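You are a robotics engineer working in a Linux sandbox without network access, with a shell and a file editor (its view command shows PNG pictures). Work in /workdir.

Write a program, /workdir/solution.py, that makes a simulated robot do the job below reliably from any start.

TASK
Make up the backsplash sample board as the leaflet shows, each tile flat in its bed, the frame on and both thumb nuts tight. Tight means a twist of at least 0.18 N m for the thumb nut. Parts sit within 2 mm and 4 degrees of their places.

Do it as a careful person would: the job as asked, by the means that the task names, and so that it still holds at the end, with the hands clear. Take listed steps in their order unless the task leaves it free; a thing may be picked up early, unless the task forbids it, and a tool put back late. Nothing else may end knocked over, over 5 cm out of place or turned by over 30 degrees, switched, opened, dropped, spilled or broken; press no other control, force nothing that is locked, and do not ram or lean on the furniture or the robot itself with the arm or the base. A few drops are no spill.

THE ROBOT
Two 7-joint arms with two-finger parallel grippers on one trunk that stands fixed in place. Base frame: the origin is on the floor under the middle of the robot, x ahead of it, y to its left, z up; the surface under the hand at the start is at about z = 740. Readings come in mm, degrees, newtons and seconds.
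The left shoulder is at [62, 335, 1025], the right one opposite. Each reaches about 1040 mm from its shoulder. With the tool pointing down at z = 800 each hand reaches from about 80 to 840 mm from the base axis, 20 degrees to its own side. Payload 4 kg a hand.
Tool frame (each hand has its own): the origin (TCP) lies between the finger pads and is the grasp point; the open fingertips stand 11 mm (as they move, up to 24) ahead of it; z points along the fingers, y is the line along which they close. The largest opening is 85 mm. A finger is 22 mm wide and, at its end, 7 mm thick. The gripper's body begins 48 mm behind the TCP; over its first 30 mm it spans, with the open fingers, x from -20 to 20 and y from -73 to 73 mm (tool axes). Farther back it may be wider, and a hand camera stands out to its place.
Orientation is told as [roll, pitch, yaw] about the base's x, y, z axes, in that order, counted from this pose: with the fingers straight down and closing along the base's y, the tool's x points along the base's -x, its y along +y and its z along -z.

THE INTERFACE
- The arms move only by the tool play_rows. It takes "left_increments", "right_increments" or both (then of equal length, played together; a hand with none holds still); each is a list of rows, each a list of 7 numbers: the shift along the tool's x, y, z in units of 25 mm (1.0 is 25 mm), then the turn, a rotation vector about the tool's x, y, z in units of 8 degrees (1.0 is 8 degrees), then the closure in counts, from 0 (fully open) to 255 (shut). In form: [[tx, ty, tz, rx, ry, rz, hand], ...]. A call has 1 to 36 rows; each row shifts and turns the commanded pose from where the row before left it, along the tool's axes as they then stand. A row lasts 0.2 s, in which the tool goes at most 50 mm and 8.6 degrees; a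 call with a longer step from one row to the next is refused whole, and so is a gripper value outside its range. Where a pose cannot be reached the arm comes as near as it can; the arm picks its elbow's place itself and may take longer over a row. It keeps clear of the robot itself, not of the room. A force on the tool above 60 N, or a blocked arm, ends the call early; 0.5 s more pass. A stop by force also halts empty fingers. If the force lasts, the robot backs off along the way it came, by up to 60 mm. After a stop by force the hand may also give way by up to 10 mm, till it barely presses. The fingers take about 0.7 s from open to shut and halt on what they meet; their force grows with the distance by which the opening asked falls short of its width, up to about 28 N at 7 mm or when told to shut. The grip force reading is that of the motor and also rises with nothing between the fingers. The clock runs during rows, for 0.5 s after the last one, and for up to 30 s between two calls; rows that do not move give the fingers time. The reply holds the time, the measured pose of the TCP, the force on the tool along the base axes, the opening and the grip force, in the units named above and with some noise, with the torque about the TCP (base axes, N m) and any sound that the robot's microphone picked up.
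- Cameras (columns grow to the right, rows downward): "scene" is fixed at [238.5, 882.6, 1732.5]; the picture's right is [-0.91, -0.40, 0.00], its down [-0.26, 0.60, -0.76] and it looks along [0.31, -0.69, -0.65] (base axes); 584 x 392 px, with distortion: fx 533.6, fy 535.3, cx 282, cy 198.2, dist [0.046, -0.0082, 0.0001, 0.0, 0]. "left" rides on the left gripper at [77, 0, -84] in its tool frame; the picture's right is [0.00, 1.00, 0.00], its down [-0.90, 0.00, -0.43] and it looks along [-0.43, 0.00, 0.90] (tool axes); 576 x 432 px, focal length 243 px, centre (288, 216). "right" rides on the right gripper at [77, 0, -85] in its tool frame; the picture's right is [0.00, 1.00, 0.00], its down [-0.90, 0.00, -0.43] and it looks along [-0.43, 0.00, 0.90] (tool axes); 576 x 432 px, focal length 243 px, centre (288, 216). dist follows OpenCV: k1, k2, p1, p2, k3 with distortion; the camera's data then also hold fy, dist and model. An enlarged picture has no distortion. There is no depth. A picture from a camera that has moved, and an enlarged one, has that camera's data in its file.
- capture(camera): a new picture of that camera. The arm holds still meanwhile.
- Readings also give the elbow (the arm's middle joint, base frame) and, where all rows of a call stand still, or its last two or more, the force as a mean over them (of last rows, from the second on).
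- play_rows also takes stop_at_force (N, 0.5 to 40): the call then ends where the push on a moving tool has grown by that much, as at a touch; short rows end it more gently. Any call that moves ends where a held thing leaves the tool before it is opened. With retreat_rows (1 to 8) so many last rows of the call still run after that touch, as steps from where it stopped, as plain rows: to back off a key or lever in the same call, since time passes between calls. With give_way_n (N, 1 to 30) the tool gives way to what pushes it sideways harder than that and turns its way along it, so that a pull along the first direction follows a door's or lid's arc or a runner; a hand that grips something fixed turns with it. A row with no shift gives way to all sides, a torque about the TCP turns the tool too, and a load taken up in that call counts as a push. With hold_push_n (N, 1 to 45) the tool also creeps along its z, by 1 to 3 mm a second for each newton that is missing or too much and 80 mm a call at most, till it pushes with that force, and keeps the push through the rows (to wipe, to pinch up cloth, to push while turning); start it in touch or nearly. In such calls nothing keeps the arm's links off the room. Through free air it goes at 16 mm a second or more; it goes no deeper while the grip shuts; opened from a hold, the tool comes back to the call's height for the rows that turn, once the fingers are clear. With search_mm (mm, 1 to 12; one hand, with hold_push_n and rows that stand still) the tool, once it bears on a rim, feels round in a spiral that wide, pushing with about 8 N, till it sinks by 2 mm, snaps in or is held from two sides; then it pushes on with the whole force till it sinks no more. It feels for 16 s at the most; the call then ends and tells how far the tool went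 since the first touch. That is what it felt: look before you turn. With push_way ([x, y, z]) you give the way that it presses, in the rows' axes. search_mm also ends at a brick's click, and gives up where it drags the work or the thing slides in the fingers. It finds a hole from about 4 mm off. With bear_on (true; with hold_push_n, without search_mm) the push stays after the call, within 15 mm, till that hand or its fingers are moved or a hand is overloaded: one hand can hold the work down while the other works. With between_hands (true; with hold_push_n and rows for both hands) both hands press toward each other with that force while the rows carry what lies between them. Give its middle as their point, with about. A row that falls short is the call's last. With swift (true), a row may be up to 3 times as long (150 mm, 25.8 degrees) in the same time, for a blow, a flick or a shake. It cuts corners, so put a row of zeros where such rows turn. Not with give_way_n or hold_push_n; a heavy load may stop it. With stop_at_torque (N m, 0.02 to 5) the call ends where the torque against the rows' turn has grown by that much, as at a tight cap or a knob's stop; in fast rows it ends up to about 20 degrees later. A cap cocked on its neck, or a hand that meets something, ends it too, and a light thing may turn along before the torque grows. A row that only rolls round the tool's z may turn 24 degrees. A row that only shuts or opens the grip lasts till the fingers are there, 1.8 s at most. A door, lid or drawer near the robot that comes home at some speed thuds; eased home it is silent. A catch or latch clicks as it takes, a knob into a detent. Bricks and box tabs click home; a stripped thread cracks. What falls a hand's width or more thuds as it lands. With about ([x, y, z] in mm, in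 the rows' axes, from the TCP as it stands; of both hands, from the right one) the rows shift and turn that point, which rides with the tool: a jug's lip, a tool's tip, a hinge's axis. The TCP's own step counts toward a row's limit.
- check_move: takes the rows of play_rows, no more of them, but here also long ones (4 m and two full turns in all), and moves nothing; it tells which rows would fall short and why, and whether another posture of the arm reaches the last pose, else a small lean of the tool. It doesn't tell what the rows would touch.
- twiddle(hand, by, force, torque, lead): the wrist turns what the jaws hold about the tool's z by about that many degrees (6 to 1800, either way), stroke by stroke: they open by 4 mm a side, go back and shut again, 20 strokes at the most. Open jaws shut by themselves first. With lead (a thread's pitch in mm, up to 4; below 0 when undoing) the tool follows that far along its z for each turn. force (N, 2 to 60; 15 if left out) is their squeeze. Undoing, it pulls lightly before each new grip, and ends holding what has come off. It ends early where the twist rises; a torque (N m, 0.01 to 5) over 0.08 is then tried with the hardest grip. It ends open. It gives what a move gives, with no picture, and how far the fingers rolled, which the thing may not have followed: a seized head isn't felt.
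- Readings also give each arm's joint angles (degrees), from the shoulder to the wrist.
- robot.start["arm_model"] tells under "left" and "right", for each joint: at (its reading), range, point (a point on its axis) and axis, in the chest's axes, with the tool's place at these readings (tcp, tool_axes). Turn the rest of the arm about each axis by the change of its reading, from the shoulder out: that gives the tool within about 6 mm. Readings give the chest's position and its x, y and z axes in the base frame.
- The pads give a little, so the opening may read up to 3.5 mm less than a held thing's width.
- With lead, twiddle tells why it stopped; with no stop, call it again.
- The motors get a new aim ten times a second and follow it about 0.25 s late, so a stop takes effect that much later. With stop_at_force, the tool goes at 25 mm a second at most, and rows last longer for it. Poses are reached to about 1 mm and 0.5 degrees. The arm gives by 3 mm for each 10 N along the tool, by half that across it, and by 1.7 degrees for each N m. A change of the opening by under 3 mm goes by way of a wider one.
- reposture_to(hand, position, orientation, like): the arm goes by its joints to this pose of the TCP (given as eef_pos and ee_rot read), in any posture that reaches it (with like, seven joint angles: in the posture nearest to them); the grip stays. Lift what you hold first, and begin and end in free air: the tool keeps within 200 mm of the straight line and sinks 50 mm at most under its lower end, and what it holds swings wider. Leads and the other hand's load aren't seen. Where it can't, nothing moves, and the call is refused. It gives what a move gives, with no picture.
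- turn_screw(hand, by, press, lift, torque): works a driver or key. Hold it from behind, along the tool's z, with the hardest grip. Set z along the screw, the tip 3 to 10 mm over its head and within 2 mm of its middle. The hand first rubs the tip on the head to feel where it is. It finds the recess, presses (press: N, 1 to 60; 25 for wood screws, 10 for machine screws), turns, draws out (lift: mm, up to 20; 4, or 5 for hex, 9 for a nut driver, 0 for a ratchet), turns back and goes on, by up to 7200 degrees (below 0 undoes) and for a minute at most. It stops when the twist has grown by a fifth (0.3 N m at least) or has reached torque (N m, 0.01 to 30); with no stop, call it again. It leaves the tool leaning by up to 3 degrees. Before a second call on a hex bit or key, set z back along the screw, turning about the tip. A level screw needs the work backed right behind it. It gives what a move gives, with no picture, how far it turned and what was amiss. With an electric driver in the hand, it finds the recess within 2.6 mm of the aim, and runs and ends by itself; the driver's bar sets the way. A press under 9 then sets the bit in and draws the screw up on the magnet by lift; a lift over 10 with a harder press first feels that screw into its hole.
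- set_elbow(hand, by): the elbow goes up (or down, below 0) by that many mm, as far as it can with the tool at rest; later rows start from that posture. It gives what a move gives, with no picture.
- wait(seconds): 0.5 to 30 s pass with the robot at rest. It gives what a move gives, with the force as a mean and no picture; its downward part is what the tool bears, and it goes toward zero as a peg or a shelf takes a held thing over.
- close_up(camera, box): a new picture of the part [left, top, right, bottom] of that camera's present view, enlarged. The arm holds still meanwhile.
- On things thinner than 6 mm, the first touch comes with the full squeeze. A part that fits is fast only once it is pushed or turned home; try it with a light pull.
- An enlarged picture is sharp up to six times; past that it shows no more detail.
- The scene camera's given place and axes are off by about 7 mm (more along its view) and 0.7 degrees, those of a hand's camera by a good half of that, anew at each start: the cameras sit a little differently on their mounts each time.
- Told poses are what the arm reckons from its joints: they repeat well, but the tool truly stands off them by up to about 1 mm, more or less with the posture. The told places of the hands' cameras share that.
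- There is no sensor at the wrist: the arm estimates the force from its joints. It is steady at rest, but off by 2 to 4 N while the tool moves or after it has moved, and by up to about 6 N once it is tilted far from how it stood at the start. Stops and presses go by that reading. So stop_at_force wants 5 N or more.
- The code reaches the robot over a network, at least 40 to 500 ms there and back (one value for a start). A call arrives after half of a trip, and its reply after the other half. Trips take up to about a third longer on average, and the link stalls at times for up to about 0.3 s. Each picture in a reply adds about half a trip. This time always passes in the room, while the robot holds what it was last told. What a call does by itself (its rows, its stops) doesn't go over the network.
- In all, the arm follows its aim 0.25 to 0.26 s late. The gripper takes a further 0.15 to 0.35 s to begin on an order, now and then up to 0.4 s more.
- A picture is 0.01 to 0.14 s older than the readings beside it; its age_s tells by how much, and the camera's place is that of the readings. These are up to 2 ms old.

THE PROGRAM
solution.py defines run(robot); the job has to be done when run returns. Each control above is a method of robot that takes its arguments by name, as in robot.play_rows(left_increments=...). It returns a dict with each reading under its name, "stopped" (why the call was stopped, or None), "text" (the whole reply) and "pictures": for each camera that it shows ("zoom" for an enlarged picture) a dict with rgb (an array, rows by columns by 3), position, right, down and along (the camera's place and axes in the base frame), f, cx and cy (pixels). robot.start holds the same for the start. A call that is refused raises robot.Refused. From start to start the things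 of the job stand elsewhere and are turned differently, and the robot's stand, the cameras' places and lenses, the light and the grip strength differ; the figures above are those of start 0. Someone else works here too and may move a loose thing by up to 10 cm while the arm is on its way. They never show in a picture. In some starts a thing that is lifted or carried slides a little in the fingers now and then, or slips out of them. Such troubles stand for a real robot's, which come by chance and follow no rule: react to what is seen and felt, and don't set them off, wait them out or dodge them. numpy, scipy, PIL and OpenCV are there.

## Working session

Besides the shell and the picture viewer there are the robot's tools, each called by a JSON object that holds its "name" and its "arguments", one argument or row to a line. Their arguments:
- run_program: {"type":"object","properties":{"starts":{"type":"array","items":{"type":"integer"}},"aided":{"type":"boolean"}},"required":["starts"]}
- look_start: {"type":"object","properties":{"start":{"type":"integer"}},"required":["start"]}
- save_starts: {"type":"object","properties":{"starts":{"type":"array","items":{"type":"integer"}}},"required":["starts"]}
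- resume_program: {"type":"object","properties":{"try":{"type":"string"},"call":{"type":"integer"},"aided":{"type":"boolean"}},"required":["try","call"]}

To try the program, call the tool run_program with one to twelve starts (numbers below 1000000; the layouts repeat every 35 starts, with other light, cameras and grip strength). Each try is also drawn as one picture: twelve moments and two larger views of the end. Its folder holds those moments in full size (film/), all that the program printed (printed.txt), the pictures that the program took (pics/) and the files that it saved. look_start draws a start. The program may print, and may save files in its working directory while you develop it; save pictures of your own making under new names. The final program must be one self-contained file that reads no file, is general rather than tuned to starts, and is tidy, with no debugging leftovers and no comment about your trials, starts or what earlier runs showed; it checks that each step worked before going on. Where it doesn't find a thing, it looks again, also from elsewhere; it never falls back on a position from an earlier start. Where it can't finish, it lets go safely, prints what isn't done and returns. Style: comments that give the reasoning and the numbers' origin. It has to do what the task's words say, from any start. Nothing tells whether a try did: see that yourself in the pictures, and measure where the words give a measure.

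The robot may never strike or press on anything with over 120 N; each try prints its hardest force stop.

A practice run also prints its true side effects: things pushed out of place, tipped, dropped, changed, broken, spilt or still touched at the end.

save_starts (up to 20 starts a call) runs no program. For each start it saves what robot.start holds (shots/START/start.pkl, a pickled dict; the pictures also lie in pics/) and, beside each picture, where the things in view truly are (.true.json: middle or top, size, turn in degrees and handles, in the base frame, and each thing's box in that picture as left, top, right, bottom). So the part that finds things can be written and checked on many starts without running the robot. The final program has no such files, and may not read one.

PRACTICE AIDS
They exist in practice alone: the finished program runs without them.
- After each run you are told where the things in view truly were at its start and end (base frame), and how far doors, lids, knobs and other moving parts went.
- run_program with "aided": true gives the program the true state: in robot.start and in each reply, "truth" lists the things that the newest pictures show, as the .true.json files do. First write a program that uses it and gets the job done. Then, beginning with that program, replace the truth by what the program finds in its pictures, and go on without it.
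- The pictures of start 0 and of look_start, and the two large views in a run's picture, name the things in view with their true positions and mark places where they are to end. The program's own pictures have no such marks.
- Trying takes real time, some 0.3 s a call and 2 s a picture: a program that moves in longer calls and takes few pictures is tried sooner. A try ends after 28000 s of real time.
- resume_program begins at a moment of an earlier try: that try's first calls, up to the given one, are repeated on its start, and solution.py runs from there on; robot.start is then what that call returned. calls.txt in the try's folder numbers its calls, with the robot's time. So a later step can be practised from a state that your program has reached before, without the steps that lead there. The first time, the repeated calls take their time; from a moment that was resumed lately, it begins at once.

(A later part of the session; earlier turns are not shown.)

View /workdir/pics/s.png

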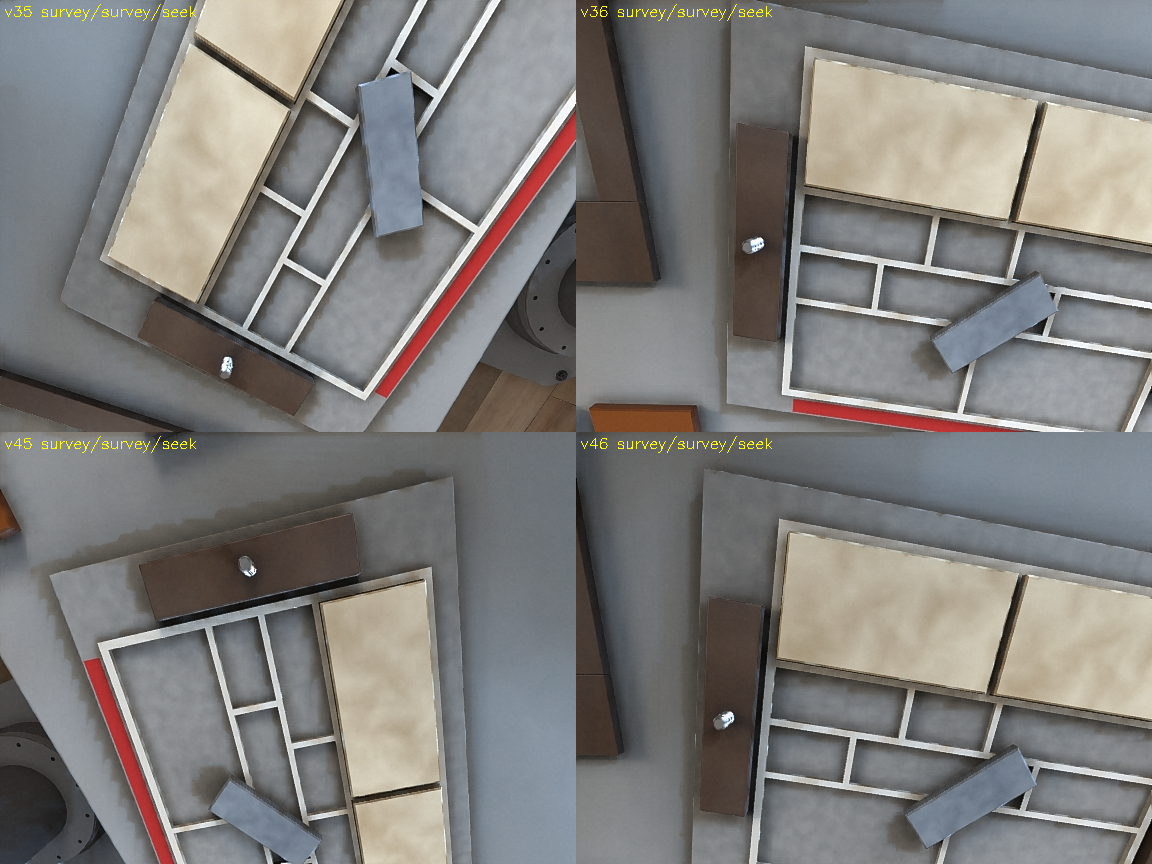

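```bash
cd /workdir; for a in "35 100 135" "50 192 222" "55 100 135" "61 238 266"; do set -- $a; echo == $1; sed -n "$2,$3p" runs/024_start$1/log.txt | cut -c1-150; done; cat /tmp/x.py; ls runs/024_start50; ls /workdir/tries 2>/dev/null | head
```

```text
== 35
[286 476s]   press -0.33
[289 482s]   press -0.33
[291 484s] TRUTH ('long amber', 56, 13.5) [754.0, 764.0] 0 [-0.2 -0.1]
[291 484s]  > pick right marble@[582, -488, 740]/8 [0.0, 0.0, 0.0] y0.0 t0.0
[295 491s]   fit marble  [v53] 10 [-1.35  0.95 -0.58 -0.06 -0.35 -0.06] s1.00 n43
[303 501s] picked ground -0.07 o 22.9 held [ 0.    0.   25.67] j [-17.4, 49.6, -0.8, 85.5, 1.0, 44.7, 24.4]
[303 501s] > lay_tile right [marble,-82,-13.50]
[306 509s]  load v54 marble [ 0.09 -0.26 -3.43 -0.15  0.43 -0.01]
[309 511s]  fit board  [v55,v56] 8 [ 0.85 -0.36 -0.43  0.3   0.14 -0.25] s0.71 n51
[309 511s]  fit board  [v55,v56] 8 [-0.01 -0.15 -0.43  0.3   0.15  0.01] s0.71 n52
[309 511s]  INJECT offset 27
[319 522s]  settled [-0.06 -0.16 -0.07 -0.05  0.17 -0.37]
[321 526s]  > check_tile [marble,-82,-13.50]
[325 528s]   fit board  [v57,v58] 6 [ 0.28  0.26 -0.86  0.34  0.22 -0.07] s0.72 n113
[325 528s]   fit board  [v57,v58] 6 [ 0.1  -0.18 -0.88  0.34  0.21 -0.12] s0.72 n113
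[328 535s]     ! play_rows [623.7, -27.7, 791.0] 0.0 stopped in row 3 (right hand): the force on the tool passed its limit at 60 N (the readings are f
[328 535s]   press 2.77
[329 536s]   ! play_rows [624.2, -28.2, 801.0] 0.0  stops so far: 1, the hardest at 60 N
[330 537s]   ! play_rows [623.0, -27.2, 804.8] 0.0  stops so far: 1, the hardest at 60 N
[331 538s]    ! play_rows [622.2, -14.5, 800.7] 0.0  stops so far: 1, the hardest at 60 N
[332 540s]     ! play_rows [622.1, -14.4, 780.4] 0.0  stops so far: 1, the hardest at 60 N
[332 540s]   press -7.83
[333 541s]   ! play_rows [621.9, -14.5, 794.2] 0.0  stops so far: 1, the hardest at 60 N
[334 543s]    ! play_rows [623.5, -45.4, 801.3] 0.0  stops so far: 1, the hardest at 60 N
[335 545s]     ! play_rows [623.7, -44.5, 791.8] 0.0 stopped in row 8 (right hand): the force on the tool changed by as much as was asked; the command
[336 547s]     ! play_rows [623.8, -44.7, 791.9] 0.0 stopped in row 4 (right hand): the force on the tool changed by as much as was asked; the command
[336 547s]   press 3.67
[336 547s]   > rub right [623.9, -45.5, 753.1] y-86.9 t0.0 [622.4, -17.5, 753.1] y-86.9 t0.0 2.30
[337 555s]    ! play_rows [623.0, -16.3, 791.9] 0.0  stops so far: 1, the hardest at 60 N
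[338 556s]   ! play_rows [620.3, -18.5, 800.3] 0.0  stops so far: 1, the hardest at 60 N
[339 556s]   ! play_rows [622.8, -15.5, 807.8] 0.0  stops so far: 1, the hardest at 60 N
[340 558s]   ! play_rows [622.7, -21.6, 833.3] 59.7  stops so far: 1, the hardest at 60 N
[342 558s]   fit board  [v59,v60] 6 [ 0.08  0.17 -0.89  0.23  0.1  -0.03] s0.75 n127
[342 558s]   fit board  [v59,v60] 6 [-0.13  0.51 -0.95  0.28  0.09 -0.03] s0.75 n127
[343 560s]    ! play_rows [623.0, -27.8, 800.1] 0.0  stops so far: 1, the hardest at 60 N
[344 563s]     ! play_rows [624.1, -26.7, 791.2] 0.0 stopped in row 9 (right hand): the force on the tool changed by as much as was asked; the command
== 50
[548 999s]   fit board  [v86,v87] 6 [-0.12  0.06 -0.46  0.19  0.03 -0.11] s0.75 n168
[548 999s]   fit board  [v86,v87] 6 [ 0.11 -0.14 -0.46  0.2   0.03  0.11] s0.75 n168
[551 1007s]   press 3.03
[555 1014s]   press 0.93
[556 1015s]   > skim right medium amber [616.1, -28.4, 753.3] y-100.0 t0.0 260.07
[558 1019s]    feel False -0.7
[564 1030s]   fit board  [v88,v89] 6 [-0.09 -0.06 -0.5   0.07 -0.11 -0.01] s0.76 n167
[564 1030s]   fit board  [v88,v89] 6 [-0.02 -0.09 -0.47  0.06 -0.1   0.14] s0.76 n165
[567 1037s]   press 3.33
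[571 1044s]   press 0.93
[572 1045s]   fit medium amber  [v89] 6 [ 2.11  0.01  2.86  0.44 -3.8   0.79] s0.91 n56
[572 1045s]   fit medium amber  [v89] 6 [ 0.29 -0.36  2.02 -1.16 -8.37  0.25] s0.98 n46
[572 1045s]   fit medium amber  [v89] 6 [-4.64  0.08  0.32  0.42 -3.79  0.83] s0.94 n57
[574 1050s]   press 2.13
[574 1050s]   > rub right [615.7, -30.7, 755.7] y-99.2 t3.8 [616.7, -24.4, 753.4] y-100.0 t0.0 2.55
[575 1052s]    ! play_rows [616.7, -25.1, 788.3] 0.0 stopped in row 6 (right hand): the force on the tool passed its limit at 60 N (the readings are f
[576 1053s]   ! play_rows [617.0, -25.4, 802.7] 0.0  stops so far: 1, the hardest at 60 N
[577 1054s]   ! play_rows [616.6, -27.9, 833.3] 59.5  stops so far: 1, the hardest at 60 N
[579 1054s]   fit board  [v90,v91] 6 [-0.    0.14 -0.39  0.14 -0.13 -0.04] s0.74 n162
[579 1054s]   fit board  [v90,v91] 6 [ 0.14 -0.14 -0.29  0.1  -0.08 -0.09] s0.75 n164
[580 1058s]    ! play_rows [613.5, -47.4, 800.8] 0.0  stops so far: 1, the hardest at 60 N
[581 1061s]     ! play_rows [612.8, -47.5, 788.1] 0.0 stopped in row 10 (right hand): the force on the tool changed by as much as was asked; the comma
[581 1061s]   press -0.37
[582 1062s]   ! play_rows [613.0, -46.9, 800.6] 0.0  stops so far: 1, the hardest at 60 N
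[583 1064s]    ! play_rows [619.8, -9.5, 800.8] 0.0  stops so far: 1, the hardest at 60 N
[584 1067s]     ! play_rows [619.7, -9.7, 788.0] 0.0 stopped in row 10 (right hand): the force on the tool changed by as much as was asked; the comman
[584 1067s]   press -0.47
[585 1068s]   ! play_rows [619.2, -10.0, 800.6] 0.0  stops so far: 1, the hardest at 60 N
[586 1069s]   ! play_rows [619.8, -9.7, 831.6] 0.0  stops so far: 1, the hardest at 60 N
[586 1069s] TRUTH ('medium amber', 70, -13.5) [754.0, 764.0] 0 [-0.2 -0.6]
[586 1069s]  > pick right travertine@[682, -178, 740]/83 [0.0, 0.0, 0.0] y0.0 t0.0
== 55
[314 580s]   fit long amber  [v48] 10 [ 0.11  2.4  -2.62 -0.08 -0.49  0.29] s1.00 n62
[322 591s] picked ground -0.06 o 22.9 held [ 0.    0.   26.06] j [41.6, 71.2, -18.4, 37.0, 18.2, 73.6, 34.5]
[322 591s] > lay_tile left [long amber,56,13.50]
[325 598s]  load v49 long amber [-0.32 -0.4  -1.61 -0.15  0.07 -0.34]
[328 600s]  fit board  [v50,v51] 8 [-0.58  0.83 -0.53 -0.2   0.16 -0.01] s0.72 n95
[328 600s]  fit board  [v50,v51] 8 [-0.17 -0.22 -0.54 -0.2   0.16  0.09] s0.71 n93
[328 600s]  INJECT offset -27
[336 610s]  settled [ 0.18 -0.08 -0.76  0.45 -0.53  0.25]
[338 614s]  > check_tile [long amber,56,13.50]
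[342 617s]   fit board  [v52,v53] 6 [ 1.   -0.13 -0.71 -0.32  0.22 -0.12] s0.67 n205
[342 617s]   fit board  [v52,v53] 6 [ 0.11  0.03 -0.72 -0.31  0.22 -0.09] s0.67 n202
[344 624s]   press -8.74
[348 630s]   press 8.16
[352 636s]   press 7.06
[352 636s]   > rub left [676.5, 108.2, 752.7] y-89.7 t0.0 [676.7, 80.2, 752.7] y-89.7 t0.0 2.30
[353 640s]    ! play_rows [678.3, 83.4, 789.7] 0.0 stopped in row 18 (left hand): the force on the tool passed its limit at 60 N (the readings are fro
[354 641s]   ! play_rows [677.1, 83.4, 804.8] 0.0  stops so far: 1, the hardest at 60 N
[355 643s]   ! play_rows [676.1, 84.0, 832.7] 59.2  stops so far: 1, the hardest at 60 N
[357 643s]   fit board  [v54,v55] 6 [-0.29  0.06 -0.08 -0.35  0.19 -0.03] s0.67 n205
[357 643s]   fit board  [v54,v55] 6 [-0.16 -0.13 -0.26 -0.3   0.08  0.12] s0.69 n197
[358 647s]    ! play_rows [676.0, 51.3, 800.5] 0.0  stops so far: 1, the hardest at 60 N
[359 650s]     ! play_rows [675.9, 51.2, 788.6] 0.0 stopped in row 10 (left hand): the force on the tool changed by as much as was asked; the commande
[359 650s]   press 0.36
[360 651s]   ! play_rows [675.7, 51.5, 801.3] 0.0  stops so far: 1, the hardest at 60 N
[361 653s]    ! play_rows [676.0, 117.3, 800.4] 0.0  stops so far: 1, the hardest at 60 N
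[362 656s]     ! play_rows [675.8, 117.2, 791.5] 0.0 stopped in row 8 (left hand): the force on the tool changed by as much as was asked; the commande
[363 657s]     ! play_rows [675.9, 117.1, 791.5] 0.0 stopped in row 4 (left hand): the force on the tool changed by as much as was asked; the commande
[363 657s]   press 3.26
[364 658s]   ! play_rows [675.3, 117.3, 804.0] 0.0  stops so far: 1, the hardest at 60 N
[364 658s]   fit long amber  [v55] 6 [-0.73 -0.01  4.41 -0.16  4.26  0.04] s0.94 n53
[364 658s]   fit long amber  [v55] 6 [-0.01 -0.18  1.78 -0.44  4.18 -0.05] s0.94 n51
[364 658s]   fit long amber  [v55] 6 [ 4.94 -0.14  0.96  0.28  1.65  0.07] s1.00 n63
[365 660s]    ! play_rows [675.9, 86.3, 803.4] 0.0  stops so far: 1, the hardest at 60 N
[366 663s]     ! play_rows [675.6, 86.3, 790.3] 0.0 stopped in row 10 (left hand): the force on the tool changed by as much as was asked; the commande
[366 663s]   press 2.06
[366 663s]   > rub left [676.6, 87.0, 756.3] y-89.6 t1.7 [676.8, 80.9, 753.3] y-89.7 t0.0 2.55
== 61
[602 974s]   press 0.27
[606 980s]   press 8.17
[607 980s]   > skim right medium amber [651.4, -97.3, 753.7] y92.2 t0.0 92.11
[609 984s]    feel False -0.5
[617 995s]   fit board  [v106,v107] 6 [-0.07  0.27 -0.32  0.11 -0.13  0.01] s0.75 n158
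[617 995s]   fit board  [v106,v107] 6 [-0.41  0.01 -0.3   0.13 -0.21  0.  ] s0.76 n161
[619 1001s]   press 0.57
[623 1007s]   press 8.37
[624 1008s]   fit medium amber  [v107] 6 [ 0.73 -0.86 -2.73 -1.96 -8.8   0.63] s1.00 n55
[624 1008s]   fit medium amber  [v107] 6 [ 0.05 -0.07  2.41  1.18  7.74  0.43] s0.65 n34
[624 1008s]   fit medium amber  [v107] 6 [ 6.94 -0.06  2.49  1.2   7.57  0.43] s0.65 n35
[627 1012s]   press 8.07
[627 1012s]   > rub right [652.3, -116.6, 760.0] y92.2 t11.4 [651.0, -93.4, 753.4] y92.1 t0.0 2.55
[628 1016s]    ! play_rows [652.1, -95.1, 787.7] 0.0 stopped in row 15 (right hand): the force on the tool passed its limit at 60 N (the readings are 
[629 1017s]   ! play_rows [651.8, -94.8, 802.5] 0.0  stops so far: 1, the hardest at 60 N
[630 1018s]   ! play_rows [651.6, -97.3, 833.6] 60.4  stops so far: 1, the hardest at 60 N
[632 1018s]   fit board  [v108,v109] 6 [-0.09 -0.05 -0.52  0.08 -0.26  0.09] s0.72 n165
[632 1018s]   fit board  [v108,v109] 6 [-0.17  0.24 -0.52  0.08 -0.26 -0.01] s0.72 n165
[633 1022s]    ! play_rows [650.3, -78.2, 800.6] 0.0  stops so far: 1, the hardest at 60 N
[634 1024s]     ! play_rows [650.2, -78.7, 787.6] 0.0 stopped in row 8 (right hand): the force on the tool changed by as much as was asked; the comman
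[634 1024s]   press -0.73
[635 1024s]   ! play_rows [650.2, -78.4, 799.9] 0.0  stops so far: 1, the hardest at 60 N
[636 1026s]    ! play_rows [651.3, -116.0, 801.3] 0.0  stops so far: 1, the hardest at 60 N
[637 1029s]     ! play_rows [651.8, -116.1, 787.8] 0.0 stopped in row 10 (right hand): the force on the tool changed by as much as was asked; the comm
[637 1029s]   press -0.53
[638 1030s]   ! play_rows [651.9, -116.0, 800.3] 0.0  stops so far: 1, the hardest at 60 N
[639 1031s]   ! play_rows [651.5, -116.0, 831.2] 0.0  stops so far: 1, the hardest at 60 N
[639 1031s] TRUTH ('medium amber', 70, -13.5) [754.0, 764.0] 0 [-0.1  0.4]
[639 1031s] > slide right travertine@[746, -544, 740]/104 [-20.0, 20.0, 0.0]
MOST_TROUBLES = 10; MOST_SECONDS = 2100
_hover = Job.hover; USED = set()
def hover(j, h, step, height):
    first = step not in USED; USED.add(step); r = random.random()
    if first and step == FRAME_STEP and r < 0.3:
        j.board.pose = j.board.pose.nudged([random.choice([-1, 1]) * random.uniform(20, 40), 0, 0, 0, 0, 2]); log('INJECT belief')
    goal = _hover(j, h, step, height); X = j.board.pose.R[:, 0]; s = random.choice([-1, 1])
    if not first: return goal
    if step in BEDS and r < 0.25:
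        d = s * random.choice([2, 3, 5, 8, 14, 27])
        if abs(step[1] + d) + SIZES[step[0]][0] / 2 > 107: d = -d
        log('INJECT offset', d); return goal.shifted(X * d).raised(8 if abs(d) > 3 else 0)
    if step == FRAME_STEP and 0.3 < r < 0.55: log('INJECT frame off'); return goal.shifted(X * s * 40)
    if step[0] == 'nut' and r < 0.12: log('INJECT nut off'); return goal.shifted(j.board.pose.R[:, 1] * s * 19)
    return goal
Job.hover = hover
calls.txt
film
film.png
log.txt
pics
printed.txt
solution.py
views.pk
```

```bash
cd /workdir; grep -n INJECT runs/024_start{50,61,54}/log.txt; awk '/put_frame/{f=1} f' runs/024_start54/log.txt | grep -v ' lean \[' | cut -c1-190 | head -120
```

```text
runs/024_start50/log.txt:40:[151 331s]  INJECT offset 8
runs/024_start50/log.txt:103:[314 608s]  INJECT offset 8
runs/024_start50/log.txt:118:[351 669s]  INJECT offset -27
runs/024_start50/log.txt:189:[534 984s]  INJECT offset 3
runs/024_start61/log.txt:51:[176 297s]  INJECT offset 8
runs/024_start61/log.txt:159:[435 684s]  INJECT offset -14
runs/024_start54/log.txt:138:[398 680s]  INJECT offset 8
runs/024_start54/log.txt:168:[473 799s]  INJECT offset -8
runs/024_start54/log.txt:236:[638 1069s]  INJECT offset 2
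runs/024_start54/log.txt:266:[705 1177s]  INJECT frame off
[700 1168s] > put_frame left [frame,0,0]
[703 1175s]  load v110 frame [-1.61 -0.03 -2.18 -0.32  0.31 -0.31]
[705 1177s]  fit board  [v111] 8 [-1.65  0.56 -0.    0.19 -0.11  0.09] s0.73 n110
[705 1177s]  fit board  [v111] 8 [-0.4  -0.06 -0.    0.18 -0.08  0.02] s0.73 n110
[705 1177s]  INJECT frame off
[709 1183s]  settled [ 0.06  0.25 -0.05  0.08 -0.11  0.3 ]
[711 1192s]  feel False 0.0
[713 1195s]  > check_frame [frame,0,0]
[716 1198s]   fit board  [v112] 8 [ 0.74 -0.7   0.   -0.17 -0.04 -0.07] s0.73 n95
[716 1198s]   fit board  [v112] 8 [ 0.15  0.08 -0.   -0.17 -0.03  0.06] s0.73 n95
[716 1198s]   fit frame  [v112] 4 [ 0.73  0.41 -3.38 -0.16 -0.    0.09] s0.78 n136
[716 1198s]   fit frame  [v112] 4 [ 1.45 -0.23 -1.38 -0.14 -0.    0.02] s0.78 n136
[716 1198s] TRUTH ('frame', 0, 0) [764.0, 773.0] 0 [-40.6   1.8]
[716 1198s] > pull_board [-8.0, 112.0, 0.0]
[718 1200s]  fit board  [v113] 10 [ 6.68  0.59 -1.28 -0.01 -0.16 -0.06] s0.81 n100
[718 1200s]  fit board  [v113] 10 [ 0.15 -0.81 -1.29 -0.01 -0.15  0.3 ] s0.81 n100
[720 1204s]  feel False 0.1
[726 1216s]   > survey
[739 1241s]  found board@[632, 114, 740]/-16 nut@[676, 488, 736]/0 nut@[548, 470, 736]/0
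[739 1241s]  > check_frame [frame,0,0]
[741 1249s]   fit board  [v119] 8 [ 0.01  1.99  0.    0.08 -0.15  1.41] s0.62 n76
[741 1249s]   fit board  [v119] 8 [-0.32 -0.09 -0.    0.09 -0.15 -0.07] s0.62 n76
[741 1249s]   fit frame  [v119] 4 [-2.78  3.85 -3.21  2.92 -0.49  0.03] s0.34 n60
[741 1249s]   fit frame  [v119] 4 [-2.7   4.98 -4.29  3.52  1.68  0.91] s0.30 n51
[741 1249s]   TROUBLE the frame is not on the studs
[741 1249s] > let_go
[741 1249s]  > survey
[749 1262s]   seek frame@[632, 114, 764]/-16 -> [581.4, 157.3, 759.7] y4.3 t8.7 [([579.0, 178.0, 762.0], 5.0, 8)]
[761 1307s] found board@[632, 118, 740]/-15 frame@[581, 157, 760]/4 nut@[548, 470, 736]/0 nut@[676, 488, 736]/0
[761 1307s]  > pick left frame@[581, 157, 760]/4 [0.0, 85.0, 0.0] y0.0 t0.0 184.29
[766 1320s]   fit frame  [v128] 10 [-1.22 -5.52  1.17  0.62 -0.08 -3.41] s0.40 n45
[771 1327s]   TROUBLE the fingers did not come down beside the frame
[771 1327s] > let_go
[773 1330s]  > survey
[779 1338s]   seek frame@[580, 156, 762]/5 -> [582.9, 157.3, 761.9] y4.5 t8.8 [([579.0, 178.0, 762.0], 5.0, 8)]
[791 1381s] found board@[632, 118, 740]/-15 frame@[583, 157, 762]/4 nut@[550, 470, 736]/0 nut@[678, 488, 736]/0
[791 1381s]  > pick left frame@[583, 157, 762]/4 [0.0, -85.0, 0.0] y0.0 t0.0 184.46
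[796 1395s]   fit frame  [v137] 10 [ 1.38  2.48  0.52 -0.21 -0.09  0.19] s0.42 n49
[802 1403s]   TROUBLE the frame is not in the fingers
[802 1403s] > let_go
[804 1406s]  > survey
[809 1413s]   seek frame@[580, 153, 771]/4 -> None [([579.0, 178.0, 762.0], 5.0, 8)]
[822 1455s] found board@[632, 118, 740]/-15 nut@[676, 488, 736]/0 nut@[548, 470, 736]/0
[822 1455s]  > survey
[830 1472s]   seek frame@[580, 153, 771]/4 -> [583.3, 157.4, 762.3] y4.4 t9.0 [([579.0, 178.0, 762.0], 5.0, 8)]
[843 1513s] found board@[632, 118, 740]/-15 frame@[583, 157, 762]/4 nut@[548, 470, 736]/0 nut@[676, 488, 736]/0
[843 1513s]  > pick left frame@[583, 157, 762]/4 [0.0, -85.0, 0.0] y0.0 t0.0 184.43
[848 1527s]   fit frame  [v154] 10 [ 1.18  2.41 -0.55 -0.05 -0.23  0.25] s0.47 n55
[854 1535s]   TROUBLE the frame is not in the fingers
[854 1535s] > let_go
[856 1539s]  > survey
[861 1545s]   seek frame@[581, 153, 771]/4 -> [581.0, 157.3, 759.6] y4.6 t8.6 [([579.0, 178.0, 762.0], 5.0, 8)]
[875 1587s] found board@[632, 118, 740]/-15 frame@[581, 157, 760]/5 nut@[678, 488, 736]/0 nut@[550, 470, 736]/0
[875 1587s]  > pick left frame@[581, 157, 760]/5 [0.0, -85.0, 0.0] y0.0 t0.0 184.56
[881 1601s]   fit frame  [v163] 10 [ 3.82  2.04 -0.66 -0.2   0.11  0.32] s0.53 n56
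[885 1608s]   TROUBLE the fingers did not come down beside the frame
[885 1608s] > let_go
[887 1611s]  > survey
[893 1618s]   seek frame@[582, 156, 758]/5 -> [623.8, 181.0, 759.2] y4.5 t8.5 [([579.0, 178.0, 762.0], 5.0, 8)]
[906 1659s] found board@[632, 118, 740]/-15 frame@[624, 181, 759]/5 nut@[676, 488, 736]/0 nut@[548, 470, 736]/0
[906 1659s]  > pick left frame@[624, 181, 759]/5 [0.0, 85.0, 0.0] y0.0 t0.0 184.54
[911 1672s]   fit frame  [v172] 10 [-2.07  0.59  1.48  0.31  0.27  0.34] s0.64 n63
[918 1682s] picked ground 0.11 o 20.0 held [ 0.03 85.05 24.04] j [-3.9, 48.8, -11.1, 88.0, 2.7, 39.2, -9.2]
[918 1682s] > put_frame left [frame,0,0]
[921 1687s]  load v173 frame [ 1.18 -0.15 -1.6  -0.69 -0.1  -0.25]
[924 1690s]  fit board  [v174] 8 [-1.3  -0.31 -0.    0.24 -0.11 -0.15] s0.52 n75
[924 1690s]  fit board  [v174] 8 [ 0.06  0.01  0.    0.25 -0.11 -0.2 ] s0.53 n75
[927 1693s]  settled [-0.23 -0.04 -0.43  0.31 -0.2  -0.03]
[929 1702s]  feel False 0.7
[931 1705s]  > check_frame [frame,0,0]
[934 1708s]   fit board  [v175] 8 [ 1.19 -0.31  0.01  0.09 -0.28  0.38] s0.69 n88
[934 1708s]   fit board  [v175] 8 [-0.45  0.01 -0.    0.09 -0.29  0.09] s0.69 n89
[934 1708s]   fit frame  [v175] 4 [-1.61  0.42 -3.37  0.34  0.02 -0.49] s0.69 n122
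[934 1708s]   fit frame  [v175] 4 [-0.54  0.07 -1.36  0.32  0.02 -0.11] s0.69 n122
[934 1708s] TRUTH ('frame', 0, 0) [764.0, 773.0] 0 [-41.5  11.7]
[934 1708s] > pull_board [0.0, 136.0, 0.0]
[936 1710s]  fit board  [v176] 10 [-3.29  0.4  -1.55 -0.11 -0.16 -0.63] s0.58 n88
[936 1710s]  fit board  [v176] 10 [-1.01 -0.94 -1.56 -0.12 -0.16 -0.25] s0.58 n88
[938 1714s]  feel False 0.2
[943 1726s]   > survey
[958 1751s]  found board@[644, 158, 740]/-30 nut@[548, 470, 736]/0 nut@[676, 488, 736]/0
[958 1751s]  > check_frame [frame,0,0]
[961 1760s]   fit board  [v182] 8 [-0.93  0.73  0.    0.25  0.08 -1.08] s0.64 n74
[961 1760s]   fit board  [v182] 8 [ 0.18  0.16  0.    0.23  0.05 -0.15] s0.64 n74
[961 1760s]   fit frame  [v182] 4 [-3.18  2.89  1.92 -1.66 -0.41 -0.13] s0.49 n54
[961 1760s]   fit frame  [v182] 4 [-4.04  3.56  3.63 -1.66 -0.39 -1.21] s0.49 n54
[961 1760s]   TROUBLE the frame is not on the studs
[961 1760s] > let_go
[961 1760s]  > survey
[969 1773s]   seek frame@[644, 158, 764]/-30 -> [592.1, 237.0, 757.2] y168.3 t7.8 []
[982 1815s] found board@[644, 160, 740]/-31 frame@[592, 237, 757]/168 nut@[550, 470, 736]/0 nut@[678, 488, 736]/0
[982 1815s]  > pick left frame@[592, 237, 757]/168 [0.0, 85.0, 0.0] y0.0 t0.0 168.29
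[987 1828s]   fit frame  [v191] 10 [-0.55 -4.39  1.14 -0.15  0.78  2.75] s0.57 n66
[993 1837s] picked ground 0.11 o 20.0 held [  0.01 -84.99  25.2 ] j [5.9, 46.3, -14.8, 89.6, 6.6, 41.0, -8.9]
[993 1837s] > put_frame left [frame,0,0]
[996 1842s]  load v192 frame [ 1.68  0.12 -0.93 -0.96  0.04 -0.12]
[998 1845s]  fit board  [v193] 8 [-1.75 -1.62  0.01 -0.22  0.1   0.35] s0.69 n96
[998 1845s]  fit board  [v193] 8 [ 0.05  0.03 -0.   -0.21  0.1  -0.05] s0.71 n97
[1001 1848s]  settled [-0.11  0.2   0.06  0.06  0.14 -0.04]
[1003 1858s]  feel False 0.1
[1005 1861s]  > check_frame [frame,0,0]
[1008 1864s]   fit board  [v194] 8 [ 0.64  1.44  0.01  0.3  -0.22 -0.28] s0.79 n108
[1008 1864s]   fit board  [v194] 8 [-0.37  0.1  -0.    0.3  -0.22  0.05] s0.79 n108
[1008 1864s]   fit frame  [v194] 4 [ 0.83 -0.96 -3.19  0.08 -0.03 -0.15] s0.96 n173
[1008 1864s]   fit frame  [v194] 4 [ 1.37  0.35 -1.19  0.08 -0.03 -0.43] s0.96 n173
[1008 1864s] TRUTH ('frame', 0, 0) [764.0, 773.0] 0 [ 0.1 -1.4]
[1008 1864s] > pull_board [0.0, 112.0, 0.0]
[1010 1867s]  fit board  [v195] 10 [-0.14 -1.19 -1.28 -0.03 -0.25 -0.19] s0.99 n93
[1010 1867s]  fit board  [v195] 10 [-2.45 -0.82 -1.27 -0.02 -0.26 -0.24] s0.99 n93
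[1012 1871s]  feel False -0.3
[1017 1882s]   > survey
[1030 1904s]  found board@[644, 258, 740]/-32 nut@[676, 488, 736]/0 nut@[548, 470, 736]/0
[1030 1904s]  > check_frame [frame,0,0]
[1032 1912s]   fit board  [v201] 8 [ 2.57 -0.5   0.   -0.16 -0.03 -0.04] s0.88 n62
[1032 1912s]   fit board  [v201] 8 [ 0.17  0.08 -0.   -0.16 -0.03  0.03] s0.88 n62
[1032 1912s]   fit frame  [v201] 4 [-1.24  0.5  -2.82  0.14 -0.68 -0.55] s0.95 n78
[1032 1912s]   fit frame  [v201] 4 [ 1.28  0.09 -1.15  0.16 -0.69 -0.59] s0.95 n78
[1032 1912s] TRUTH ('frame', 0, 0) [764.0, 773.0] 0 [-2.   2.7]
[1032 1912s] > pull_board [0.0, 32.0, 0.0]
[1036 1921s]  fit board  [v202] 10 [-3.22  1.3  -1.53  0.05 -0.23 -0.47] s0.96 n111
```

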